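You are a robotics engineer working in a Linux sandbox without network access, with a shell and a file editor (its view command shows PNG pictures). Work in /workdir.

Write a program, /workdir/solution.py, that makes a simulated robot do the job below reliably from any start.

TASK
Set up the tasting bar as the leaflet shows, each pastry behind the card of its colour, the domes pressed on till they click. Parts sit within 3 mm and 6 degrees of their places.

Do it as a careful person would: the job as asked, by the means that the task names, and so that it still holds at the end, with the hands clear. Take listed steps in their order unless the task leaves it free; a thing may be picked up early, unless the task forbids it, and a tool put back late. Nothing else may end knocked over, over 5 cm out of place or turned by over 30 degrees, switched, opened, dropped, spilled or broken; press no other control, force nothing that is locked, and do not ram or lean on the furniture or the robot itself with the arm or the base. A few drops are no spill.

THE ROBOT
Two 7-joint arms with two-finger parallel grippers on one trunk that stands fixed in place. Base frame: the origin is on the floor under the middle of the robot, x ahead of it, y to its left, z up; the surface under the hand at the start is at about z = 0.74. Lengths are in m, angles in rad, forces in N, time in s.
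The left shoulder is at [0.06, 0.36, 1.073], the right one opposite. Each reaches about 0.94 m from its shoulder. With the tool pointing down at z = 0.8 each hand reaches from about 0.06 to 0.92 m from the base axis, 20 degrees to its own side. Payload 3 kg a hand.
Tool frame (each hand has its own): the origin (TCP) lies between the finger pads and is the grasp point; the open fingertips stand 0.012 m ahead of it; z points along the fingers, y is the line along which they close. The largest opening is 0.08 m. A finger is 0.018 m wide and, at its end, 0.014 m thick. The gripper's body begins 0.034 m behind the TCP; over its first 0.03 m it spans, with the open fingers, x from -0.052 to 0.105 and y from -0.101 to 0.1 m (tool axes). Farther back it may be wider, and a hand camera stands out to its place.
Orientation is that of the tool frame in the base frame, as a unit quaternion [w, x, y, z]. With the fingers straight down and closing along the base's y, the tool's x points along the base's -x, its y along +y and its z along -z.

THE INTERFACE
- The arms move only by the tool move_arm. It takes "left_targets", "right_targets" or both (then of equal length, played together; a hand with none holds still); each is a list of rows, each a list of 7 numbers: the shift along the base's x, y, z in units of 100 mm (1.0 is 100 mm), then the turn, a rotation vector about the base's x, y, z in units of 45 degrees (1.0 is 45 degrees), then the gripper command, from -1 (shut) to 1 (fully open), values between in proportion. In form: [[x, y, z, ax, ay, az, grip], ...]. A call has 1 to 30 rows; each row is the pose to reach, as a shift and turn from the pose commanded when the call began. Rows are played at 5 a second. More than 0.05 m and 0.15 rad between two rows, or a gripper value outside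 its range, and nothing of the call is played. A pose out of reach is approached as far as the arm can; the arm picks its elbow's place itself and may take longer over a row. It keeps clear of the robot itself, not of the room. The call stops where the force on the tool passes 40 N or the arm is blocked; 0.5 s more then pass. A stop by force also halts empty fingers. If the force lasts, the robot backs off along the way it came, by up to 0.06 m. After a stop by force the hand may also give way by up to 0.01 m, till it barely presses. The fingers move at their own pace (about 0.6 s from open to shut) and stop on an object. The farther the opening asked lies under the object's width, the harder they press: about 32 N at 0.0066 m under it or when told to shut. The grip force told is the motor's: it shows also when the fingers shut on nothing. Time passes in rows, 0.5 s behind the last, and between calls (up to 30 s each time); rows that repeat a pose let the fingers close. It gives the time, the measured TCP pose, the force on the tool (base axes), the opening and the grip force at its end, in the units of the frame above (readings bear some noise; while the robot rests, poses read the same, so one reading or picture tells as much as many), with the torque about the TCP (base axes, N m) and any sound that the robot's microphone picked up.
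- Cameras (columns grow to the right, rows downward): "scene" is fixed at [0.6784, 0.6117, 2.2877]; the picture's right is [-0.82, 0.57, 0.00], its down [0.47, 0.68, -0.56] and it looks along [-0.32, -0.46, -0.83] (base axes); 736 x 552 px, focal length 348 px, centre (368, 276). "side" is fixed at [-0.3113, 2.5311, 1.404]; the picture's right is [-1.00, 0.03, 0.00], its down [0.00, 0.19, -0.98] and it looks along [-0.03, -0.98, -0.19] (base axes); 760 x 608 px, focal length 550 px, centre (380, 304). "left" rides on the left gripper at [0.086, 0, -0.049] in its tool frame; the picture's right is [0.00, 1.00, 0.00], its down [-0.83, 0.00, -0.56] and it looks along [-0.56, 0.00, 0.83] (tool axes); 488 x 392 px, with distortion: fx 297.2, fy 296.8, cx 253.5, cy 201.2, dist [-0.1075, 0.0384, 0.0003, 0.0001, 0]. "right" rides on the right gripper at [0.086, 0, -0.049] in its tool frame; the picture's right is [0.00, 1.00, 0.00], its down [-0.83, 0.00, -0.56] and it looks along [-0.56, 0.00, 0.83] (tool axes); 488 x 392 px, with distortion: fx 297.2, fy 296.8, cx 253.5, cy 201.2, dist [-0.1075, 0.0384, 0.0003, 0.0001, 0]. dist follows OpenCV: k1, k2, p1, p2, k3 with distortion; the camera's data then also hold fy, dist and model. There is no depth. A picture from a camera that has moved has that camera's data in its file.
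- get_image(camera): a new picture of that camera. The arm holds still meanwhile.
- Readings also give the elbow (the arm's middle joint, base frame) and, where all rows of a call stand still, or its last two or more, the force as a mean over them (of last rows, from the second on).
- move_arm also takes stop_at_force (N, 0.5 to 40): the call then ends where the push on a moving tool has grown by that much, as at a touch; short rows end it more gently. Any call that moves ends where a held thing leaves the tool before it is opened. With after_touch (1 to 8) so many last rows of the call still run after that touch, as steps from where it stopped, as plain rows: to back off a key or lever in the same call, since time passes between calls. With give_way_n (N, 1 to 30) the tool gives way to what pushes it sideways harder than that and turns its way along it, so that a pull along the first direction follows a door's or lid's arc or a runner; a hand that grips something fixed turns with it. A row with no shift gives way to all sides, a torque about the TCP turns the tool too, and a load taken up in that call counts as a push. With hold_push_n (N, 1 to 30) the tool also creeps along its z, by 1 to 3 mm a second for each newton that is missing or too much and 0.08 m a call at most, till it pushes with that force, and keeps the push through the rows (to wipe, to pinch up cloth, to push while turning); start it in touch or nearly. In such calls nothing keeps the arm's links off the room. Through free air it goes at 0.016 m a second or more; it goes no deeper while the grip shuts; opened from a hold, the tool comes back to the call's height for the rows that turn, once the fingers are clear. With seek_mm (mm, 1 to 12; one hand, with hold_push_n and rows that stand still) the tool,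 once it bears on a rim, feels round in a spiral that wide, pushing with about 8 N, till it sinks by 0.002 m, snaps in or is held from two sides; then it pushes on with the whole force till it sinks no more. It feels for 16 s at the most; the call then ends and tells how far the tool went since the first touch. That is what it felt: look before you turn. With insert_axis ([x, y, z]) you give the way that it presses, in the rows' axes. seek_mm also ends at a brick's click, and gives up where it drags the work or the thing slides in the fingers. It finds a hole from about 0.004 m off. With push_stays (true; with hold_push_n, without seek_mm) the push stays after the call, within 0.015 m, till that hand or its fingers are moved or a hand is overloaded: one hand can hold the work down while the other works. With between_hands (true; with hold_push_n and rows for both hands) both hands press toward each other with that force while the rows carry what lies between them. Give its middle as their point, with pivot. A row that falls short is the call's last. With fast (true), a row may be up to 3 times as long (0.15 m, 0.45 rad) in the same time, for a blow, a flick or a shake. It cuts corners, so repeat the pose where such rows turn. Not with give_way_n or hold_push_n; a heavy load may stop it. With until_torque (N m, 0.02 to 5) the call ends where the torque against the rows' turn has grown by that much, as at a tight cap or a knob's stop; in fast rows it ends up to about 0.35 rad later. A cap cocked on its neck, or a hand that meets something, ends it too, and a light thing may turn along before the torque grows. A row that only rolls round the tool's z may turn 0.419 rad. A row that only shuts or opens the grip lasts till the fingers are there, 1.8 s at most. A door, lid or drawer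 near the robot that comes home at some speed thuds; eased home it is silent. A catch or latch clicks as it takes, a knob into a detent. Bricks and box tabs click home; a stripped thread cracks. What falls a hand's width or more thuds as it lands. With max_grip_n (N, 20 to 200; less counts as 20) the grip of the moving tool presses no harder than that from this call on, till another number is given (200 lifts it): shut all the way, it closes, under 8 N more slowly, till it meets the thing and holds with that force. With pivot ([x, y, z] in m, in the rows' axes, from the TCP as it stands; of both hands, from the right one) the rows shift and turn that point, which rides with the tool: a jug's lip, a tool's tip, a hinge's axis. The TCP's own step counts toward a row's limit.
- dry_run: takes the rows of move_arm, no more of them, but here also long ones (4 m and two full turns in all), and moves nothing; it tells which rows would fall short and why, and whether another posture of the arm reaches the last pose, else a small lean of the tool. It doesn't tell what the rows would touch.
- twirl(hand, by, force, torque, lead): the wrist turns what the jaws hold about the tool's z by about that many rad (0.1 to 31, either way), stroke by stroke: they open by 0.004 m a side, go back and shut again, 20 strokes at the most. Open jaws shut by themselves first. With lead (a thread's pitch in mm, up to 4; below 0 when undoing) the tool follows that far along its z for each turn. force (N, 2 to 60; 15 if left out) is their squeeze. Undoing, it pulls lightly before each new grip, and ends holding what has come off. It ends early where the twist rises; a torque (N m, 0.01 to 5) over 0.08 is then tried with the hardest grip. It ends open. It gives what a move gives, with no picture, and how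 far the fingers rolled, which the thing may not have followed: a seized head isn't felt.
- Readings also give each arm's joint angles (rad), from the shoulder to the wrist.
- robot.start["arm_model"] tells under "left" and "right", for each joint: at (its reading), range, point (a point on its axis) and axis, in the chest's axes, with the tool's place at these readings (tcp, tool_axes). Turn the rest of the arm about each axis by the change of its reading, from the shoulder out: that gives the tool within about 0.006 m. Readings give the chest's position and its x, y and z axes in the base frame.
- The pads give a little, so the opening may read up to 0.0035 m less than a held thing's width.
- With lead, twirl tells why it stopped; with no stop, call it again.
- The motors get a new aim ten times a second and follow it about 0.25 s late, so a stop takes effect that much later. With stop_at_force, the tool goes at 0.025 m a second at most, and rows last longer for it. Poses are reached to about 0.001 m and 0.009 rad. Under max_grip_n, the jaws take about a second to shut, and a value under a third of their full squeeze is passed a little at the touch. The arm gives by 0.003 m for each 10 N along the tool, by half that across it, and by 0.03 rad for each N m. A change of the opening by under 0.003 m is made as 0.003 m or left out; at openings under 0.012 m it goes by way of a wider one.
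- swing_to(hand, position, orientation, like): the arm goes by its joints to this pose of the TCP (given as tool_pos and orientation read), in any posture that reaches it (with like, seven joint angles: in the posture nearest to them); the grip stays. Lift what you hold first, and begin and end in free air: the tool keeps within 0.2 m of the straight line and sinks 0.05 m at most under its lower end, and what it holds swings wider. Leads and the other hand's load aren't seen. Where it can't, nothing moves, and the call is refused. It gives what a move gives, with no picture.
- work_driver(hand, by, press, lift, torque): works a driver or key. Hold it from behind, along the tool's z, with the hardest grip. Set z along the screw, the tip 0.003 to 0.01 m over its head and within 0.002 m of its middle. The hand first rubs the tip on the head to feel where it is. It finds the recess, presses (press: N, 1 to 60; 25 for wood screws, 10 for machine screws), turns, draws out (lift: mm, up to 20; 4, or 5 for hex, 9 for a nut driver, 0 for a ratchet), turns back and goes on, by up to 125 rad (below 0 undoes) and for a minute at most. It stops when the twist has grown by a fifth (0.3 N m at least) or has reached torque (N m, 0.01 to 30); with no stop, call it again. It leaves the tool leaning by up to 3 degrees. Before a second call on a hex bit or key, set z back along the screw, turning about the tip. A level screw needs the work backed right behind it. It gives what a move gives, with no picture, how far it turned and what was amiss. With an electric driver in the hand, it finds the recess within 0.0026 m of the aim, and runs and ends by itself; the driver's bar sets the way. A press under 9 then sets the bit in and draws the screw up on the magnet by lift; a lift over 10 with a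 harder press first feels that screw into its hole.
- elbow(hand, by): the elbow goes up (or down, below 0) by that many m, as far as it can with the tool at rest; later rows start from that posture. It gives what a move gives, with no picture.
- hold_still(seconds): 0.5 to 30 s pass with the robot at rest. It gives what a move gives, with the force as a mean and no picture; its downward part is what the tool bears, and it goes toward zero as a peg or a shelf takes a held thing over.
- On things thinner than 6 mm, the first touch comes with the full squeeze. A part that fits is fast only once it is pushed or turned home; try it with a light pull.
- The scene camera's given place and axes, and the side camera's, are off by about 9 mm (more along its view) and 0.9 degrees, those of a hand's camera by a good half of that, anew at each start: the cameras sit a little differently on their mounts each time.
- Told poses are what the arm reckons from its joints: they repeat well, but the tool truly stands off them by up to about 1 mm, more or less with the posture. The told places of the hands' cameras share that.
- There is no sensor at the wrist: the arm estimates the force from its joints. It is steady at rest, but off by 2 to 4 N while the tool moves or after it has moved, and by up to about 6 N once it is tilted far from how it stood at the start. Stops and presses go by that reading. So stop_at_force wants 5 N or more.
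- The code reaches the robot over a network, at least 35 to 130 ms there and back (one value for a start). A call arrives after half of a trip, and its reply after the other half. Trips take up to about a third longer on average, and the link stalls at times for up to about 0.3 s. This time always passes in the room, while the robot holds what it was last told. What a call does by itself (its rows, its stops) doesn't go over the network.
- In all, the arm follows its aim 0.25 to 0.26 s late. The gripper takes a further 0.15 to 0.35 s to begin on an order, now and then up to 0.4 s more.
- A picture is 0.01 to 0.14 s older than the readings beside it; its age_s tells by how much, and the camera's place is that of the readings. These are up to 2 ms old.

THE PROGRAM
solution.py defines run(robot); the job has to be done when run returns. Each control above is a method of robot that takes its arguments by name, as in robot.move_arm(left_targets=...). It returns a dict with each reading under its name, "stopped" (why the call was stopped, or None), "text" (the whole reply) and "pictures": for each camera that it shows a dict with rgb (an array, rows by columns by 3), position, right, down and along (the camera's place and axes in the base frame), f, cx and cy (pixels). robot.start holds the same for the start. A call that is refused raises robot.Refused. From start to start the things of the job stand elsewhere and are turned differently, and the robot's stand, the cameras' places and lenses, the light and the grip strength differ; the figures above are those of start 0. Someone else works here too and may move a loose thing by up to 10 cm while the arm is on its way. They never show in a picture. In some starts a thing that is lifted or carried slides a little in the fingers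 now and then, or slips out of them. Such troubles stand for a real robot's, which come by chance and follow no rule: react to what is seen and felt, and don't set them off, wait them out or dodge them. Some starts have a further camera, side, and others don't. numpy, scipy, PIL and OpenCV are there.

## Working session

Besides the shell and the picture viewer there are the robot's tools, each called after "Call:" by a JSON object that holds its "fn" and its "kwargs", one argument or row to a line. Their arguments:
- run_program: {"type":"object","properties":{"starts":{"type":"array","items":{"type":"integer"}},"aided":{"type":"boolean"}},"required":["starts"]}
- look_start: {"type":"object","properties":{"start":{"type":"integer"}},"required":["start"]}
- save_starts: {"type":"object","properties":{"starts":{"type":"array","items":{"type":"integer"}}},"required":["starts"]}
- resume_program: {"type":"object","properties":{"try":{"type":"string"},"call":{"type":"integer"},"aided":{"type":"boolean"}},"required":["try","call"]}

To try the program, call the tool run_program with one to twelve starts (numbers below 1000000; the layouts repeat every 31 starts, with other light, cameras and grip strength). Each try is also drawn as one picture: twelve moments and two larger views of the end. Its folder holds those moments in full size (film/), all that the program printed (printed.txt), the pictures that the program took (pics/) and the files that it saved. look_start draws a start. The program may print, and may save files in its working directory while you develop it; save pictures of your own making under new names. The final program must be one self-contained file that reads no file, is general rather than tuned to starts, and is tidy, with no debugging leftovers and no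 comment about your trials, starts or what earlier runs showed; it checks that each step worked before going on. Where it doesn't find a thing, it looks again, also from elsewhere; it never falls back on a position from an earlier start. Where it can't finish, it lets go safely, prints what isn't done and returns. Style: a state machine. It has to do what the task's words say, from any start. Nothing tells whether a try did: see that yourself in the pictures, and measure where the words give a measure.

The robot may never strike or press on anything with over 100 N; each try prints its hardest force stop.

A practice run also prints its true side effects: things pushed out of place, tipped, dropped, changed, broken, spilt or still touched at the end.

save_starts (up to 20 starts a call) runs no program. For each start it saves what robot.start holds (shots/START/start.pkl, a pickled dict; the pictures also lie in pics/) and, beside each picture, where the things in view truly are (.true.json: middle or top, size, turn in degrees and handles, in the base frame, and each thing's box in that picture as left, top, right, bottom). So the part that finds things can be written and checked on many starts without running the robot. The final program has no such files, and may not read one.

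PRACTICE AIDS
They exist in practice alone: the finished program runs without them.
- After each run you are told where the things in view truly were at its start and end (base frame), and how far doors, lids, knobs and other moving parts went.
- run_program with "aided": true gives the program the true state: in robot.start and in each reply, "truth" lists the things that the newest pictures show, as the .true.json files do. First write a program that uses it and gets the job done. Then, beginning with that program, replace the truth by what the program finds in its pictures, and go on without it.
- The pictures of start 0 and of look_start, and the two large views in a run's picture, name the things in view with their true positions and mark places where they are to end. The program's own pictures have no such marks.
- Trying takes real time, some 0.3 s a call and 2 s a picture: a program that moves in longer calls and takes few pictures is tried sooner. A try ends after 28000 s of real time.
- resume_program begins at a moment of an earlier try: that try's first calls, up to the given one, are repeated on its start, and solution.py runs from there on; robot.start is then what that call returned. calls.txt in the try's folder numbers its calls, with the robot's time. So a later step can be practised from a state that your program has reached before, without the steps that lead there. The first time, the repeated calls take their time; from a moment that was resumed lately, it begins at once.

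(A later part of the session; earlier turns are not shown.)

```bash
cd /workdir; cat dev/src/50_job.py
```

```text
# ---------------------------------------------------------------- the job

# Survey poses of the left hand (x, y, z, yaw, pitch in degrees); the right hand takes their mirror images.
# The second round looks from elsewhere.
SURVEYS = (((0.42, 0.48, 1.12, 0, 15), (0.68, 0.42, 1.12, 0, 5), (0.66, 0.07, 1.12, 10, 5),
            (0.45, 0.08, 1.12, 0, 15), (0.63, 0.08, 1.03, -110, 10), (0.60, 0.0, 1.0, 45, 10)),
           ((0.40, 0.52, 1.04, 60, 10), (0.62, 0.56, 1.04, 70, 10), (0.70, 0.32, 1.04, -170, -10),
            (0.68, 0.12, 1.06, -60, 10), (0.42, 0.22, 1.02, -50, 10)))
MOST_TRIES, MOST_MISSES, MOST_NUDGES, MOST_SURVEYS = 9, 18, 5, 30
TOUCH, MOST_PRESS = 5.0, 33.0
SOFT_SINK = 0.004
CENTRED = 0.0013        # a pastry farther off the middle of its cup is nudged there


class State(Enum):
    SURVEY = auto()
    CHOOSE = auto()
    APPROACH = auto()
    GRASP = auto()
    CARRY = auto()
    AIM = auto()
    INSERT = auto()
    PRESS = auto()
    RELEASE = auto()
    CHECK = auto()
    CENTRE = auto()
    PUT_BACK = auto()
    FINISH = auto()
    DONE = auto()


class Job:
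    """The state machine: each state is the method of its name and returns the next state."""

    def __init__(self, robot):
        self.link = Link(robot)
        self.arms = [Arm(self.link, 'left'), Arm(self.link, 'right')]
        self.scene = Scene()
        self.surveys = 0
        self.rounds, self.views = 0, []     # survey rounds and their views since anything was last touched
        self.lost_at = None                 # where to look more closely in the next survey
        self.tries, self.nudges, self.failed_plans, self.given_up = Counter(), Counter(), [], set()
        self.doubted = set()                # seats at which the board seemed moved
        self.plan = self.arm = self.part = None
        self.seat = self.fallbacks = None   # where the part is taken, and where it can be put back
        self.held = None                    # its frame in the tool, while it is held
        self.held_share = None              # how well its outline fitted there at best
        self.board = None                   # the board as this hand's camera has it
        self.known_poses = {}               # tool poses that are known to have the part at a seat
        self.overview = None                # the part as seen from over it
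        self.goal = self.misses = self.spiral = None

    def run(self):
        state = State.SURVEY
        while state is not State.DONE:
            try:
                state = getattr(self, state.name.lower())()
            except Exception as error:
                print('Cannot go on:', repr(error))
                state = State.DONE if state is State.FINISH else State.FINISH
        for seat in self.scene.seats:
            if not self.scene.is_filled(seat):
                print('Not done:', seat)

    # ---- helpers

    @property
    def grip(self):
        return self.plan.hold.grip

    def travel(self, arm, goal, over=0.0):
        """Takes the hand, with what it holds, by a clear way to this height over the goal. Returns whether it got there."""
        load = (self.part, self.held) if self.held and arm is self.arm else ()
        route = find_route(arm, arm.pose, raised(goal, over), self.scene.solids(), hand_body(arm.opening, *load))
        return bool(route) and arm.can_follow(route + [goal] * bool(over)) and arm.move(*route)

    def park(self, arms):
        for arm in arms:
            is_parked = np.linalg.norm(arm.pose[:3] - arm.park[:3]) < 0.02 or self.travel(arm, arm.park)
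            if not is_parked:
                arm.rise(max(0.03, 0.98 - arm.pose[2]))
                is_parked = self.travel(arm, arm.park)
            if arm.twist > 0.15 if is_parked else arm.pose[2] > 0.95:
                arm.swing_home()

    def look_round(self, arm):
        """Views from the survey's poses and from round the place where a part was lost."""
        self.park(self.arms)
        arm.set_opening(FULL_OPENING)
        poses = [pose_at((x, y * arm.side, z), yaw * arm.side * DEG, pitch * DEG)
                 for x, y, z, yaw, pitch in SURVEYS[self.rounds % len(SURVEYS)]]
        if self.lost_at is not None and arm is self.arm:
            x, y = self.lost_at[:2] - arm.shoulder[:2]
            poses += [pose_at((*self.lost_at[:2], TABLE_Z + 0.2), math.atan2(y, x) + yaw * DEG, 10 * DEG) for yaw in (-60, 0, 60)]
        return [arm.look() for pose in poses if self.travel(arm, pose)]

    def find_board(self):
        """Finds the board and calibrates both cameras on it."""
        own_views = [[view for view in self.views if view.camera is arm.camera] for arm in self.arms]
        if not all(own_views):
            return
        for views in own_views:
            views[0].camera.correction[:3] = find_pads(views)
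            for view in views:
                view.update()
        coarse = spot_board(self.views)
        fits = [calibrate(views, coarse) for views in own_views] if coarse else []
        if fits and min(fit.share for fit in fits) > SURE_SHARE / self.rounds:
            a, b = (fit.frame for fit in fits)
            self.scene.board = upright((*(a.origin + b.origin)[:2] / 2, TABLE_Z), a.yaw + wrap(b.yaw - a.yaw) / 2)

    def adopt(self, plan):
        """Makes this the present plan, if there is one."""
        if plan:
            self.plan, self.arm, self.part, self.seat = plan, plan.arm, plan.part, plan.seat
        return bool(plan)

    def go_over_part(self):
        """Takes the other hand away and this one, open, over the part. Returns whether it got there."""
        arm = self.arm
        self.rounds, self.views = 0, []
        self.park(other for other in self.arms if other is not arm or arm.twist > 0.45)
        if arm.asked_opening != self.grip.opening:
            arm.set_opening(self.grip.opening)
        return self.travel(arm, self.plan.pick, LOOK_HEIGHT)

    def fail(self, what):
        """Counts a failed try on the present part."""
        print(f'{self.part}: {what}')
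        self.tries[self.part] += 1
        self.failed_plans.append(self.plan)

    def lose(self, what):
        """Backs off and has the part looked for."""
        self.fail(what)
        if self.part.frame:
            self.scene.mistaken.append((self.part, self.part.middle(self.part.frame)))
        self.held = self.part.frame = self.part.seat = None
        self.lost_at = self.arm.pose[:3]
        self.arm.rise(max(0.05, TABLE_Z + self.part.height + 0.1 - self.arm.pose[2]))
        return State.SURVEY

    def aim_hand(self, frame):
        """Notes that the part stands at this frame and sets the goal so that the planned hold fits it."""
        hold, pick = self.plan.hold.frame, self.plan.pick
        aligned = self.part.like(frame, tool_frame(pick) @ hold)
        self.part.frame = like(aligned, frame)
        self.goal = tool_pose(aligned @ hold.inverse(), pick[3])

    def close_on_part(self):
        arm, part = self.arm, self.part
        if part.is_soft:
            arm.set_opening(self.grip.width + 0.004, max_grip_n=part.grip_force)
            arm.cradle([self.grip.width - 0.0009] * 2 + [self.grip.width] * 2, SOFT_SINK)
        else:
            arm.set_opening(0.0, max_grip_n=part.grip_force)
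        pose = arm.pose
        self.held = tool_frame(pose_at(pose, self.goal[3], pose[4], self.goal[5])).inverse() @ part.frame
        self.held.origin[1], self.held_share = self.plan.hold.frame.origin[1], SURE_SHARE

    def feels_part(self):
        return not self.arm.is_shut and self.arm.squeeze > 0.8

    def watch_part(self):
        """Looks at the held part and notes if it has slid. Returns the view, or None if the part is gone."""
        arm, part = self.arm, self.part
        view = arm.look()
        fit = measure_held(view, part, self.held, self.held_share)
        is_seen = (part.is_soft and part.solids(fit.frame)[0].distance(view.tool.origin) < 0.009
                   and max([fit.share] + colour_shares([view], part, fit.frame)) > 0.4)
        if not (is_seen or self.feels_part()):
            return None
        self.held, self.held_share = view.tool.inverse() @ fit.frame, max(self.held_share, fit.share)
        return view

    def watch_board(self, view, load):
        """Notes where this view has the board at the seat. Returns False if the board seems to have been moved."""
        scene, seat = self.scene, self.seat
        fit = scene.measure_board(view, self.board, seat, load)
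        if fit.share < 0.35 or apart(fit.frame(seat.frame.origin), scene.board(seat.frame.origin)) > 1.5 * SEAT_TOLERANCE:
            return seat in self.doubted or fit.count < 10 and self.board is not scene.board
        if fit.count > 25:
            self.board = fit.frame
        return True

    def sees_pastry_shifted(self, view):
        """Whether the pastry that the held dome is to cover has left the middle of its cup."""
        pastry = next(part for part in self.scene.parts if part.seat in self.seat.needs)
        fit, offset = self.scene.find_in_seat(view, self.board, pastry, pastry.seat)
        is_shifted = fit.share > SURE_SHARE and np.linalg.norm(offset) > 1.7 * CENTRED and self.nudges[pastry] < MOST_NUDGES
        if is_shifted:
            pastry.offset = offset
        return is_shifted

    def has_clicked(self):
        return any('snap' in sound or 'click' in sound for sound in self.link.sounds)

    def set_down_here(self):
        """Lowers the held part until it touches something."""
        self.arm.lower(raised(self.arm.pose, TABLE_Z - self.part.lowest(self.arm.tool @ self.held)), TOUCH)
        self.seat = Spot(self.arm.tool @ self.held)

    # ---- states

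    def survey(self):
        """Looks over the whole table with both hands and finds the board, the leaflet and the parts."""
        scene = self.scene
        for arm in self.arms:
            self.views += self.look_round(arm)
        self.surveys, self.rounds, self.lost_at = self.surveys + 1, self.rounds + 1, None
        if scene.board:
            scene.find_board_again(self.views)
        else:
            self.find_board()
        if scene.board:
            scene.leaflet = find_leaflet(self.views) or scene.leaflet
            scene.review(self.views)
            scene.find_missing(self.views, self.surveys > 1, LEAST_MERIT / self.rounds)
        if self.rounds < len(SURVEYS) and not all(part.frame for part in scene.parts):
            return State.SURVEY
        return State.CHOOSE if scene.board else State.FINISH

    def choose(self):
        """Picks the next part of the first unfinished step, with a hand and a grip for it."""
        scene = self.scene
        for part in scene.parts:
            if (isinstance(part, Pastry) and part.seat and not scene.is_covered(part.seat)
                    and np.linalg.norm(part.offset) > CENTRED and self.nudges[part] < MOST_NUDGES):
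                self.nudges[part] += 1
                if self.adopt(centring_plan(scene, self.arms, part)):
                    return State.CENTRE
        may_survey = not self.rounds and self.surveys < MOST_SURVEYS
        waiting = [seat for seat in scene.open_seats() if seat not in self.given_up]
        if not waiting:
            return State.SURVEY if may_survey else State.FINISH
        step = [seat for seat in waiting if seat.kind is waiting[0].kind]
        loose = [part for part in scene.parts if part.frame and not part.seat and self.tries[part] < MOST_TRIES]
        jobs = [(part, seat) for seat in step for part in loose if seat.takes(part)]
        plan = next_plan(scene, self.arms, jobs, self.failed_plans)
        if jobs and not plan:
            plan = clearing_plan(scene, self.arms, jobs, [part for part in loose if part.stands_free], self.failed_plans)
        if self.adopt(plan):
            self.tries[self.part] += isinstance(self.seat, Spot)
            return State.APPROACH
        if may_survey:
            return State.SURVEY
        self.given_up.update(step)
        return State.CHOOSE

    def approach(self):
        """Goes over the part and looks where it is now."""
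        arm, part, scene = self.arm, self.part, self.scene
        if not self.go_over_part():
            self.fail('the hand did not get over it')
            return State.CHOOSE
        self.overview = arm.look()
        frame = part.frame if scene.is_hidden(part, self.overview) else scene.find_near(part, [self.overview], part.frame, 0.015)
        if frame is None:
            return self.lose('not where it was')
        if apart(frame.origin, part.frame.origin) > 0.005:
            self.tries[part] += 1
            part.frame = frame
            return State.CHOOSE
        self.aim_hand(frame)
        return State.GRASP

    def grasp(self):
        """Goes down round the part, looks at it once more, closes the fingers and lifts it."""
        arm, part, scene = self.arm, self.part, self.scene
        over = SOFT_SINK * part.is_soft
        arm.move(raised(self.goal, LOOK_HEIGHT - 0.005))
        if arm.lower(raised(self.goal, over), TOUCH) > 0.002:
            return self.lose('the hand met something on its way down')
        view = arm.look()
        self.fallbacks = scene.fallback_spots(part)
        if not scene.is_hidden(part, view):
            fit = scene.measure(part, [view], part.frame, may_turn=False, rise=0.0005)
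            if fit.share < 0.27 or apart(fit.frame.origin, part.frame.origin) > 0.005 + part.play:
                return self.lose('not between the fingers')
            self.aim_hand(scene.measure(part, [self.overview, view], fit.frame, (6, 3, 2), may_turn=False, rise=0.001).frame)
        arm.move(raised(self.goal, over))
        if self.grip.tips == SKIM:
            arm.lower(raised(self.goal, -2 * SKIM), TOUCH, 0.001)
        self.close_on_part()
        if abs(arm.opening - self.grip.width) > (0.007 if part.is_soft else 0.004):
            arm.set_opening(self.grip.opening)
            return self.lose('missed by the fingers')
        self.known_poses = {spot: [self.goal] for spot in self.fallbacks if apart(spot.frame.origin, part.frame.origin) < 0.006}
        self.known_poses[self.seat] = [self.plan.place]
        part.frame = None
        arm.rise(0.03, speed=0.05)
        return State.CARRY if self.watch_part() else self.lose('slipped out')

    def carry(self):
        """Takes the part over its place."""
        arm, part, scene = self.arm, self.part, self.scene
        options = place_stances(arm, part, self.held, self.grip, self.seat.release_frame(scene.board), scene.solids())
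        options.sort(key=lambda stance: stance.cost + part.flip_cost * stance.flipped + travel_cost(arm.pose, stance.pose))
        self.board, self.misses, self.spiral = scene.board, 0, 0
        for pose in [stance.pose for stance in options[:6]] + self.known_poses.get(self.seat, []):
            if self.travel(arm, pose, LOOK_HEIGHT):
                return State.AIM
            if not self.watch_part():
                return self.lose('slipped out')
        self.fail('no way to its place')
        return State.PUT_BACK

    def aim(self):
        """Measures the part in the fingers and the board, and brings the part close over its place."""
        arm, part, seat = self.arm, self.part, self.seat
        for is_close in (False, True)[self.misses > 0:]:
            view = self.watch_part()
            if not view:
                return self.lose('slipped out')
            now = arm.tool @ self.held
            if isinstance(seat, Seat) and not self.watch_board(view, part.solids(now)):
                self.doubted.add(seat)
                self.fail('the board is not where it was')
                return State.PUT_BACK
            if isinstance(seat, Seat) and isinstance(part, Dome) and not is_close and self.sees_pastry_shifted(view):
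                self.fail('the pastry has shifted')
                return State.PUT_BACK
            board = self.board
            if isinstance(seat, Seat) and isinstance(part, (Pastry, Dome)):
                board = self.scene.centre_on_cup(view.without(part.solids(now) * part.is_soft), board, seat)
            self.goal = tool_pose(part.like(seat.release_frame(board), now) @ self.held.inverse(), arm.yaw)
            if not is_close:
                arm.move(raised(self.goal, arm.pose[2] - self.goal[2] - 0.003))
                arm.lower(raised(self.goal, seat.depth + 0.012), TOUCH + 1)
        return State.INSERT

    def insert(self):
        """Lowers the part into its place; after each landing on the rim, at the next point of a small spiral."""
        arm, part, seat = self.arm, self.part, self.seat
        angle, radius = 2.4 * self.spiral, 0.0006 * self.spiral ** 0.6
        goal = self.goal + [radius * math.cos(angle), radius * math.sin(angle), 0, 0, 0, 0]
        self.link.sounds.clear()
        arm.lower(raised(goal, seat.depth + 0.004), TOUCH + 1)
        beyond = 0.0 if part.is_soft else 0.02      # all but a soft part are lowered until they touch
        left = arm.lower(raised(goal, -beyond), TOUCH + 1, 0.002 if seat.depth else 0.001) - beyond
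        if not part.is_soft and not self.feels_part():
            return self.lose('slipped out')
        is_dome = isinstance(part, Dome) and isinstance(seat, Seat)
        if not seat.depth or left < 0.45 * seat.depth or is_dome and self.has_clicked():
            return State.PRESS if is_dome else State.RELEASE
        self.misses, self.spiral, self.held_share = self.misses + 1, self.spiral + 1, SURE_SHARE
        if left > seat.depth + 0.002:       # it touched early, so it has slid down in the fingers
            self.spiral = 0
        if left > seat.depth - 0.002:       # it stands on the rim, which tells how high it sits in the fingers
            self.held = arm.tool.inverse() @ Frame((seat.depth - left) * UP) @ arm.tool @ self.held
        arm.rise(seat.depth + 0.006)
        if self.misses < MOST_MISSES:
            return State.AIM
        self.fail('does not go in')
        arm.rise(0.03)
        return State.PUT_BACK

    def press(self):
        """Presses the dome down until it clicks. If the hand leans or it won't click, leaves it for a new grip."""
        arm = self.arm
        for _ in range(24 if abs(self.goal[4]) < 24 * DEG else 0):
            if self.has_clicked() or arm.push > MOST_PRESS:
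                break
            arm.nudge(-0.0015 * UP)
        arm.nudge(0.0003 * max(0.0, arm.push - 2) * UP)
        if not self.has_clicked():
            self.fail('has not clicked')
            self.seat = Spot(self.seat.release_frame(self.board))
        return State.RELEASE

    def release(self):
        """Opens the fingers and takes the hand up."""
        self.arm.set_opening(release_opening(self.grip))
        self.held = None
        self.arm.rise(LOOK_HEIGHT)
        return State.CHECK

    def check(self):
        """Looks whether the part stands where it was to go."""
        part, seat, scene = self.part, self.seat, self.scene
        view = self.arm.look()
        if isinstance(seat, Spot):
            part.frame = scene.find_near(part, [view], seat.frame, 0.015)
            if not part.frame:
                return self.lose('did not stay where it was set down')
            part.is_askew = part.frame.tilt > LEVEL
            return State.CHOOSE if seat is self.plan.seat else State.SURVEY
        self.watch_board(view, part.solids(self.board @ seat.frame))
        fit, offset = scene.find_in_seat(view, self.board, part, seat)
        if seat_evidence([view], part, fit) < 0.35 or np.linalg.norm(offset) > SEAT_TOLERANCE + part.play:
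            return self.lose('is not in its place')
        scene.put(part, seat, offset)
        return State.CHOOSE

    def centre(self):
        """Nudges a pastry to the middle of its cup: the fingers close there until both just touch it."""
        arm, part, seat, scene = self.arm, self.part, self.seat, self.scene
        if not self.go_over_part():
            return State.CHOOSE
        view, self.board = arm.look().without(part.solids(Frame(part.offset) @ part.frame)), scene.board
        if not self.watch_board(view, []):
            self.doubted.add(seat)
            return State.SURVEY
        self.aim_hand(scene.centre_on_cup(view, self.board, seat) @ seat.frame)
        arm.move(raised(self.goal, 0.02))
        if arm.lower(self.goal, TOUCH, 0.002) < 0.003:
            arm.set_opening(self.grip.width, max_grip_n=part.grip_force)
        return State.RELEASE

    def put_back(self):
        """Chooses where to set down a part that can't be brought to its place."""
        if self.fallbacks:
            self.seat = self.fallbacks.pop(0)
            return State.CARRY
        self.set_down_here()
        return State.RELEASE

    def finish(self):
        """Sets down what is still held and takes both hands away."""
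        if self.held:
            self.set_down_here()
            self.release()
        self.park(self.arms)
        return State.DONE


def run(robot):
    Job(robot).run()
```

```bash
cd /workdir; cat dev/src/02_parts.py dev/src/25_looks.py
```

```text
# ---------------------------------------------------------------- the table and the board

TABLE_Z = 0.74
WORK_X, WORK_Y = (0.22, 1.02), (-0.74, 0.78)

# The board's x runs from left to right as its front shows it, its y from the front to the back.
BOARD_HALF, BOARD_TOP = (0.2, 0.0725), 0.03
WELL_X, WELL_Y = (-0.145, -0.067, 0.011, 0.089), -0.0005
SLOT_Y = -0.0525
POT_WELL_X = 0.165
HOLE_X, HOLE_Y = (-0.1, 0.1), 0.0545
FLAVOURS = ('green', 'yellow', 'purple', 'brown')       # from left to right, as the leaflet shows them


class Solid:
    """An upright box with rounded corners in its frame; without half widths it is a cylinder."""

    def __init__(self, frame, half, radius, low, high):
        self.frame, self.half, self.radius, self.low, self.high = frame, half, radius, low, high
        angle = np.arange(12) * math.pi / 6
        ring = radius * np.c_[np.cos(angle), np.sin(angle), 0 * angle]
        box = corners({-half[0], half[0]}, {-half[1], half[1]}, (low, high))
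        self.hull = frame((box[:, None] + ring).reshape(-1, 3))
        self.bounds = self.hull.min(axis=0), self.hull.max(axis=0)

    def distance(self, points):
        p = self.frame.local(points)
        x, y = np.abs(p[..., 0]) - self.half[0], np.abs(p[..., 1]) - self.half[1]
        side = np.hypot(np.maximum(x, 0), np.maximum(y, 0)) + np.minimum(np.maximum(x, y), 0) - self.radius
        end = np.maximum(self.low - p[..., 2], p[..., 2] - self.high)
        return np.hypot(np.maximum(side, 0), np.maximum(end, 0)) + np.minimum(np.maximum(side, end), 0)


# ---------------------------------------------------------------- the loose parts
# Tints are (log red/green, log green/blue, log lightness) against the table top.

PASTRY_TINTS = {'green': (-0.35, 0.35, -0.29), 'yellow': (0.05, 0.51, 0.0),
                'purple': (0.18, -0.58, -0.24), 'brown': (0.18, 0.07, -0.68)}
GLAZE_TINT = (0.22, 0.34, -0.27)
OFF_TEAL, OFF_CLEAR = np.array([1.0, -0.6, -0.4]), np.array([2.4, 1.6, -4.0])
OFF_CARD = {'green': (1, -0.8, 0), 'yellow': (-0.3, -0.3, 1), 'purple': (0, 1, -0.8), 'brown': LIGHTER}
FLAVOUR_TESTS = {
    'green': lambda view: (view.red < -0.17) & (view.yellow > 0.15),
    'yellow': lambda view: (view.yellow > 0.42) & (np.abs(view.red - 0.04) < 0.12),
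    'purple': lambda view: (view.yellow < -0.22) & (view.red > 0.0),
    'brown': lambda view: (view.red > 0.08) & (np.abs(view.yellow - 0.06) < 0.1) & (view.light < -0.45)}


def tint_colour(tint):
    log = np.array([tint[0], 0.0, -tint[1]])
    return np.exp(log - log.mean() + tint[2])


def is_white(view):
    return (view.red < -0.035) & (view.yellow < -0.03) & (view.red > -0.2) & (view.light > -0.6)


def is_teal(view):
    return (view.red < -0.25) & (view.yellow < 0.08)


def is_black(view):
    return (view.light < -0.68) & (view.red < 0.07) | (view.light < -0.95) & (view.red < 0.15)


def is_brass(view):
    return (view.yellow > 0.25) & (view.red > -0.08) & (view.red < 0.15) & (view.light < -0.15)


def is_glaze(view):
    return (view.red > 0.13) & (view.yellow > 0.2) & (view.yellow < 0.5)


def is_dark_spot(view):
    return (view.light < cv2.blur(view.light, (31, 31)) - 0.15) & (view.red > 0.0) & (np.abs(view.yellow - 0.12) < 0.18)


def is_lying_brown(view):
    return (view.red - view.yellow > 0.07) & (view.red > 0.1) & (view.yellow > -0.08) & (view.light < -0.4)


def is_lying_black(view):
    return (view.light < -0.45) & (view.red < -0.07) & (view.yellow < -0.08)


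def closed(mask, size=13):
    """The mask without specks, and with gaps like those of lettering filled."""
    mask = cv2.morphologyEx(mask.astype(np.uint8), cv2.MORPH_OPEN, np.ones((2, 2)))
    return cv2.morphologyEx(mask, cv2.MORPH_CLOSE, cv2.getStructuringElement(cv2.MORPH_ELLIPSE, (size, size))) > 0


def is_busy(view):
    return np.abs(view.light - cv2.blur(view.light, (13, 13))) > 0.1


def is_darker(view):
    return view.light < cv2.blur(view.light, (13, 13)) - 0.04


def is_wood(view):
    return (view.red > -0.05) & (view.yellow > -0.06) & (view.light > -1.0)


# A grip: the opening to come with, the width that is held, the height of the fingertips over the part's lowest
# point, the tool's yaw to the part, the grasp point's shift from the middle along the tool's x, a cost, and the
# pitches of the tool that may be used, in degrees.
PITCHES = (0, 10, -10, 20, -20, 28, 35, 42, 48, -42, -48)
Grip = namedtuple('Grip', 'opening width tips yaw shift cost pitches', defaults=(0.0, 0.0, 0.0, PITCHES))

# A rest is a way to stand or lie on a level: the turn away from upright, and the grips that take the part from there.
Rest = namedtuple('Rest', 'turn grips')
UPRIGHT, TOP_AHEAD, FACE_UP, UPSIDE_DOWN = (0, 0, 0), (0, math.pi / 2, 0), (math.pi / 2, 0, 0), (0, math.pi, 0)
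SKIM = 0.0012           # fingertips just over the level


def lying_grips(width, tips, places):
    """Grips across a round part that lies; the places are measured from its hub toward its top, the best first."""
    return [Grip(width + room, width, tips, yaw, -place * math.cos(yaw), 2.0 * rank + cost)
            for rank, place in enumerate(places) for yaw in (0.0, math.pi) for room, cost in ((0.02, 0.0), (0.01, 3.0))]


# A mark tells a part's top from its bottom: points that pass a colour test, and the way they face, if only one.
Mark = namedtuple('Mark', 'test points normal', defaults=[(0, 0, 0)])


class Part:
    """A loose part of the bar. Its frame stands in the middle of its underside."""
    name = ''
    half, radius, height = (0.0, 0.0), 0.0, 0.0
    stands_at = 0.0         # its underside over the table where it is laid out
    seated_at = 0.0         # its underside over the table in its place on the board
    sunk = 0.0              # how deep it sits in that place
    drop = 0.0              # how far over that place it has to be let go
    yaw_step = 0.0          # of the search; 0 for round parts
    rests = ()              # upright first; each of the others is a step farther from it
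    hub = 0.5               # the share of its height at which the middle of its colour lies
    spins = ()              # turns about the vertical that have to be tried, as its colour doesn't show them
    mark = None
    probes = ()             # shifts along its x at which other edges may be taken for its ends
    leans = ()              # turns about its x at which it may be propped up and look as if it lay flat
    play = 0.0              # how far off its place it may seem when it is in
    grip_force = 200.0
    is_soft = False         # a soft part is held between fingers that only just touch it
    stands_free = True      # it stays upright when it is set down on a level
    flip_cost = 0.0         # of setting it down with its back to the front

    def __init__(self, flavour=None):
        self.flavour = flavour
        self.frame = None   # None while it isn't known where it is
        self.seat = None    # its place on the board, once it is there
        self.offset = None  # from the middle of that place, as last seen
        self.is_askew = False   # it has to be stood up on the table before it can be gripped well

    def __str__(self):
        return f'{self.flavour} {self.name}' if self.flavour else self.name

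    def solids(self, frame):
        return [Solid(frame, self.half, self.radius, 0.0, self.height)]

    def middle(self, frame):
        return frame((0, 0, self.height / 2))

    def lowest(self, frame):
        return min(solid.bounds[0][2] for solid in self.solids(frame))

    def extent(self, rest):
        """Half its size along the level's axes when it rests like this."""
        return np.abs(turn(rest.turn)) @ (*np.add(self.half, self.radius), self.height / 2)

    def resting(self, rest):
        """Its frame when it rests like this with its hub over the origin."""
        frame = Frame((0, 0, 0), turn(rest.turn)) @ Frame(-self.hub * self.height * UP)
        return Frame(-self.lowest(frame) * UP) @ frame

    def rests_near(self, frame):
        """The rest that is most like this frame, and those that are not much less so."""
        def upward(axes):
            x, y, z = axes[2]
            return np.array([abs(x), abs(y), z] if self.yaw_step else [math.hypot(x, y), z])

        likeness = np.array([upward(turn(rest.turn)) @ upward(frame.axes) for rest in self.rests])
        return [self.rests[i] for i in np.argsort(-likeness) if likeness[i] > likeness.max() - 0.6]

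    def like(self, frame, other):
        """Of the frames in which the part looks the same as in this one, the one turned most like the other."""
        if self.yaw_step:
            return like(frame, other)
        x, y, _ = other.axes[:, 0] @ frame.axes
        return frame.moved((0, 0, 0, 0, 0, math.atan2(y, x)))

    def turned_over(self, frame):
        return frame.moved((0, 0, self.height, 0, math.pi, 0))

    def has_colour(self, view):
        return self.patches()[0].test(view)

    def resting_patches(self, rest):
        x, y, z = self.extent(rest)
        radius = self.radius * (rest.turn != TOP_AHEAD)
        return self.patches() if rest.turn == UPRIGHT else [Patch(self.has_colour, z, (x - radius, y - radius), radius, 0.01)]

    def patches(self):
        """What shows of it from above when it stands upright."""
        raise NotImplementedError

    def outline(self, eye):
        raise NotImplementedError

    def held_outline(self, eye):
        return self.outline(eye)

    def lying_outline(self, eye):
        return self.outline(eye)

    def sunk_outline(self, eye):
        """What shows of the outline where the part sits in a well, a slot or a holder."""
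        outline = self.outline(eye)
        return outline[outline[:, 2] > self.sunk]


class Cup(Part):
    name, radius, height, seated_at, sunk = 'cup', 0.026, 0.02, 0.022, 0.008
    rests, grip_force = [Rest(UPRIGHT, [Grip(0.068, 0.051, 0.011)])], 20.0
    BODY = revolved([(0.0238, 0), (0.0258, 0.003), (0.0258, 0.02)])

    def patches(self):
        return [Patch(is_white, 0.02, (0, 0), 0.026, 0.01)]

    def outline(self, eye):
        return self.rim_outline(eye) if unit(eye)[2] > 0.93 else silhouette(self.BODY, eye, 80, OFF_WHITE)

    @staticmethod
    def rim_outline(eye):
        return np.vstack([edge_ring((0, 0, 0.0197), 0.026, 48, OFF_WHITE), edge_ring((0, 0, 0.0197), 0.0233, 48, -OFF_WHITE)])


class Pastry(Part):
    name, radius, height, stands_at, seated_at, sunk = 'pastry', 0.0195, 0.0244, 0.004, 0.0275, 0.0145
    drop, play, grip_force, is_soft = 0.0055, 0.003, 20.0, True
    rests = [Rest(UPRIGHT, [Grip(0.056, 0.0366, 0.011), Grip(0.046, 0.0366, 0.011, cost=1.0)]),
             Rest(TOP_AHEAD, lying_grips(0.0366, 0.004, (0.008, 0.0))
                  + [Grip(0.052, 0.0366, 0.011 + 0.0025 * k, yaw, 0.0, 4.0 * k, [0]) for k in range(3) for yaw in (0.0, math.pi)]),
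             Rest(UPSIDE_DOWN, [Grip(0.054, 0.0366, 0.003)])]
    mark = Mark(is_glaze, revolved([(0.005, height)], 8), UP)
    CENTRING = Rest(UPRIGHT, [Grip(0.052, 0.0382, 0.0165)])     # over the rim of its cup
    BODY = revolved([(0.0165, 0), (0.0191, 0.0042), (0.0191, 0.0202), (0.0143, 0.0244)])

    def patches(self):
        dough = FLAVOUR_TESTS[self.flavour]
        return [Patch(is_glaze, 0.024, (0, 0), 0.008, 0.008),
                Patch(lambda view: dough(view) | is_glaze(view), 0.022, (0, 0), 0.019, 0.008),
                Patch(lambda view: ~dough(view), 0.024, (0, 0), 0.009, 0.008)]

    def has_colour(self, view):
        dough = FLAVOUR_TESTS[self.flavour](view)
        return dough | is_glaze(view) & (cv2.blur(1.0 * dough, (35, 35)) > 0.3)

    def outline(self, eye, stretch=(1.0, 1.0, 1.0)):
        dough = tint_colour(PASTRY_TINTS[self.flavour])
        glaze = edge_ring((0, 0, self.height), 0.009, 50, unit(dough - tint_colour(GLAZE_TINT)))
        glaze[:, :3] *= stretch
        body = silhouette(self.BODY * stretch, eye, 50, unit(dough.mean() - dough))
        return np.vstack([glaze, body]) if unit(eye - self.height * UP)[2] > 0.2 else body

    def held_outline(self, eye):
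        return self.outline(eye, (1.0, 0.94, 1.03))


class Dome(Part):
    name, radius, height, seated_at, sunk = 'dome', 0.0295, 0.04, 0.038, 0.005
    hub, spins = 0.85, np.arange(20, 360, 20) * DEG
    # Tipped over, it lies on its knob and shoulder. It is taken by its skirt and set on its rim, from where it drops upright.
    rests = [Rest(UPRIGHT, [Grip(0.04, 0.0145, 0.029)]), Rest((0, 42 * DEG, 0), []),
             Rest((0, 133 * DEG, 0), [Grip(0.076, 0.056, 0.021, math.pi, -0.0175, pitches=(-35, -38))] + lying_grips(0.056, 0.021, [-0.022]))]
    SHELL = revolved([(0.029, 0), (0.029, 0.005), (0.0255, 0.018), (0.019, 0.025)])
    KNOB = revolved([(0.0074, 0.03), (0.0074, 0.039), (0.0065, 0.04)])
    STEM = revolved([(0.005, 0.0254)])

    def solids(self, frame):
        return [Solid(frame, self.half, self.radius, 0.0, 0.025), Solid(frame, self.half, 0.0075, 0.025, self.height)]

    @property
    def grip_force(self):
        return 20.0 if self.is_askew else Part.grip_force

    def lowest(self, frame):
        return frame(np.vstack([self.SHELL, self.KNOB]))[:, 2].min()

    def patches(self):
        return self.resting_patches(self.rests[0])

    def resting_patches(self, rest):
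        return [Patch(is_teal, self.resting(rest)(0.035 * UP)[2], (0, 0), 0.008, 0.008)]

    def outline(self, eye):
        knob = silhouette(self.KNOB, eye, 60, OFF_TEAL)
        return knob[(knob[:, 2] > 0.0301) | (knob[:, 3:5] @ unit(eye[:2]) < 0.3 * np.linalg.norm(knob[:, 3:5], axis=1))]

    def held_outline(self, eye):
        outline = silhouette(np.vstack([self.KNOB, self.STEM]), eye, 200, OFF_TEAL)
        return outline[(outline[:, 2] > 0.039) | (outline[:, 2] < 0.0255)]

    def lying_outline(self, eye):
        shell = silhouette(self.SHELL, eye, 60, OFF_CLEAR)
        shell[:, 6:9] *= 3
        return np.vstack([silhouette(np.vstack([self.KNOB, self.STEM]), eye, 80, OFF_TEAL), shell])


class Card(Part):
    name, half, height, stands_at, seated_at, sunk = 'card', (0.025, 0.0015), 0.036, 0.0105, 0.018, 0.012
    yaw_step, play, grip_force, stands_free = 10 * DEG, 0.003, 20.0, False
    rests = [Rest(UPRIGHT, [Grip(0.064, 0.05, 0.0155, 90 * DEG)]),
             Rest(FACE_UP, [Grip(0.062, 0.05, SKIM, -90 * DEG, -0.014, pitches=(56, 63, 70))]
                  + [Grip(width + 0.01, width, SKIM, (yaw + flip) * DEG, side * reach, 1.0 + 4 * abs(side), PITCHES[:5 if side else None])
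                     for width, reach, yaw in ((0.05, 0.019, 90), (0.036, 0.025, 0)) for flip in (0, 180) for side in (0, 0.6, -0.6, 1, -1)])]
    mark = Mark(is_busy, corners(np.linspace(-0.012, 0.012, 12), [0], (0.024, 0.026, 0.028)))
    leans = (-45 * DEG, 45 * DEG)
    SHEET = corners((-0.025, 0.025), (-0.0015, 0.0015), (0, 0.036))
    LETTERING = (0.0191, 0.0306)

    @property
    def flip_cost(self):
        return 0.0 if self.is_askew else 20.0

    def patches(self):
        test = is_dark_spot if self.flavour == 'brown' else FLAVOUR_TESTS[self.flavour]
        return [Patch(test, 0.032, (0.023, 0), 0.003, 0.012)]

    def has_colour(self, view):
        return closed((is_lying_brown if self.flavour == 'brown' else FLAVOUR_TESTS[self.flavour])(view), 25)

    def outline(self, eye):
        """Its edges, but not beside the lettering, which would be taken for them; and the foot and top of the lettering."""
        edges = silhouette(self.SHEET, eye, 120, np.array(OFF_CARD[self.flavour]))
        edges = edges[np.abs(edges[:, 2] - np.mean(self.LETTERING)) > 0.0075]
        x, off_letters = (0.01, LIGHTER) if self.flavour == 'yellow' else (0.017, -LIGHTER)
        y = math.copysign(self.half[1], eye[1])
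        lines = [edge_line((-x, y, z), (x, y, z), side * UP, 25, off_letters, 3.0) for side, z in zip((-1, 1), self.LETTERING)]
        return np.vstack([edges] + lines * bool(abs(unit(eye - self.height * UP)[1]) > 0.25))


class Pot(Part):
    name, radius, height, seated_at, sunk = 'toothpick pot', 0.017, 0.066, 0.016, 0.014
    rests = [Rest(UPRIGHT, [Grip(0.056, 0.033, 0.031)]),
             Rest(TOP_AHEAD, lying_grips(0.033, SKIM, (0.005, -0.012))),
             Rest(UPSIDE_DOWN, [Grip(0.056, 0.033, 0.025)])]
    mark = Mark(lambda view: is_brass(view) & ~is_busy(view), revolved([(0.008, 0.006)], 8))
    BODY = revolved([(0.0153, 0), (0.0168, 0.002), (0.0168, 0.046)])

    def solids(self, frame):
        return [Solid(frame, self.half, self.radius, low, high) for low, high in ((0.046, self.height), (0.0, 0.046))]

    def patches(self):
        return [Patch(is_brass, z, (0, 0), 0.016, 0.01) for z in (0.018, 0.034)]

    def has_colour(self, view):
        return closed((view.yellow - view.red > 0.13) & (view.red > -0.1))

    def outline(self, eye, redder=0.0):
        return silhouette(self.BODY, eye, 80, np.array([redder, -1.0 - redder, 1.0]))

    def held_outline(self, eye):
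        outline = self.outline(eye, 0.6)
        return outline[outline[:, 2] < 0.0455]

    def sunk_outline(self, eye):
        outline = self.outline(eye, 1.2)
        return outline[outline[:, 2] > self.sunk]


class Rod(Part):
    name, radius, height, stands_at, seated_at, sunk = 'rod', 0.008, 0.131, 0.008, 0.014, 0.016
    rests = [Rest(UPRIGHT, [Grip(0.04, 0.015, 0.093)]), Rest(TOP_AHEAD, lying_grips(0.015, SKIM, (0.035, 0.046, 0.02, 0.0, -0.025)))]
    SHAFT = revolved([(0.0077, 0.017), (0.0077, 0.1185)])
    FOOT = revolved([(0.0037, 0), (0.0047, 0.001), (0.0047, 0.017)])

    def solids(self, frame):
        return [Solid(frame, self.half, 0.0047, 0.0, self.height), Solid(frame, self.half, self.radius, 0.017, 0.119)]

    def patches(self):
        return [Patch(is_black, z, (0, 0), 0.007, 0.008) for z in (0.03, 0.065, 0.1)]

    def has_colour(self, view):
        return is_lying_black(view)

    def outline(self, eye):
        return silhouette(self.SHAFT, eye, 120, LIGHTER)

    def lying_outline(self, eye):
        pin = silhouette(self.FOOT, eye, 40, LIGHTER)
        return np.vstack([self.outline(eye), pin[pin[:, 2] < 0.012]])

    def held_outline(self, eye):
        shaft, pin = silhouette(self.SHAFT, eye, 240, LIGHTER), silhouette(self.FOOT, eye, 50, LIGHTER)
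        return np.vstack([shaft[(shaft[:, 2] < 0.03) & (np.abs(shaft[:, 5]) < 0.4)], pin[pin[:, 2] < 0.01]])


class Sign(Part):
    name, half, height, seated_at, sunk, yaw_step = 'sign', (0.12, 0.009), 0.045, 0.13, 0.015, 4 * DEG
    play = 0.002
    rests = [Rest(UPRIGHT, [Grip(opening, 0.018, tips, shift=shift, cost=cost + 20 * shift)
                            for opening, tips, cost in ((0.04, 0.025, 0.0), (0.028, 0.029, 2.0), (0.026, 0.033, 9.0))
                            for shift in (0.046, 0.055, 0.064, 0.073)]),
             Rest(TOP_AHEAD, [Grip(0.04, 0.018, 0.208, math.pi, -0.006)]),
             Rest(FACE_UP, [Grip(0.064, 0.045, SKIM, yaw, shift, cost) for yaw in (0, math.pi)
                            for shift, cost in ((-0.095, 0.0), (0.0, 3.0))]),
             Rest(UPSIDE_DOWN, [Grip(0.04, 0.018, 0.018, yaw, -0.102) for yaw in (0, math.pi)])]
    mark = Mark(is_darker, corners((0.0115, 0.0125), [-0.009], np.linspace(0.016, 0.03, 8)), (0, -1, 0))    # between its two words
    probes = (-0.006, -0.004, -0.002, 0.002, 0.004, 0.006)
    BLOCK = corners((-0.12, 0.12), (-0.009, 0.009), (0, 0.045))

    def patches(self):
        return [Patch(is_teal, 0.04, (0.12, 0.009), 0, 0.015)]

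    def has_colour(self, view):
        return closed(is_teal(view), 25)

    def outline(self, eye):
        brinks = [edge_line((x, -0.007, self.height), (x, 0.007, self.height), unit((x, 0, 0)), 12, OFF_TEAL)
                  for x in (-0.12, 0.12) if eye[0] / x > 1 and eye[2] > 2 * self.height]
        return np.vstack([silhouette(self.BLOCK, eye, 240, OFF_TEAL), *brinks])

    def lying_outline(self, eye):
        face = self.BLOCK[self.BLOCK[:, 1] * eye[1] > 0]
        return silhouette(face, eye, 240, OFF_TEAL) if abs(unit(eye)[1]) > 0.5 else self.outline(eye)

    def sunk_outline(self, eye):
        return self.outline(eye)


class Seat:
    """A place on the board, and the places that have to be filled before it."""
    cost = 0.0

    def __init__(self, kind, x, y, flavour=None, needs=()):
        self.kind, self.flavour, self.needs = kind, flavour, needs
        self.frame = upright((x, y, kind.seated_at))
        self.depth = kind.sunk - kind.drop      # how far the part is brought in before it is let go

    def __str__(self):
        return str(self.kind(self.flavour))

    def takes(self, part):
        return isinstance(part, self.kind) and part.flavour == self.flavour

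    def release_frame(self, board):
        return board @ self.frame @ Frame(self.kind.drop * UP)


class Spot:
    """A place off the board where a part can be set down for a while."""

    def __init__(self, frame, depth=0.0, cost=0.0):
        self.frame, self.depth, self.cost = frame, depth, cost

    def release_frame(self, board):
        return self.frame


def list_seats():
    """The places in the order of the leaflet's steps."""
    cups = [Seat(Cup, x, WELL_Y) for x in WELL_X]
    pastries = [Seat(Pastry, x, WELL_Y, flavour, [cup]) for x, flavour, cup in zip(WELL_X, FLAVOURS, cups)]
    domes = [Seat(Dome, x, WELL_Y, needs=[pastry]) for x, pastry in zip(WELL_X, pastries)]
    cards = [Seat(Card, x, SLOT_Y, flavour) for x, flavour in zip(WELL_X, FLAVOURS)]
    rods = [Seat(Rod, x, HOLE_Y) for x in HOLE_X]
    return cups + pastries + domes + cards + [Seat(Pot, POT_WELL_X, WELL_Y)] + rods + [Seat(Sign, 0.0, HOLE_Y, needs=rods)]
```

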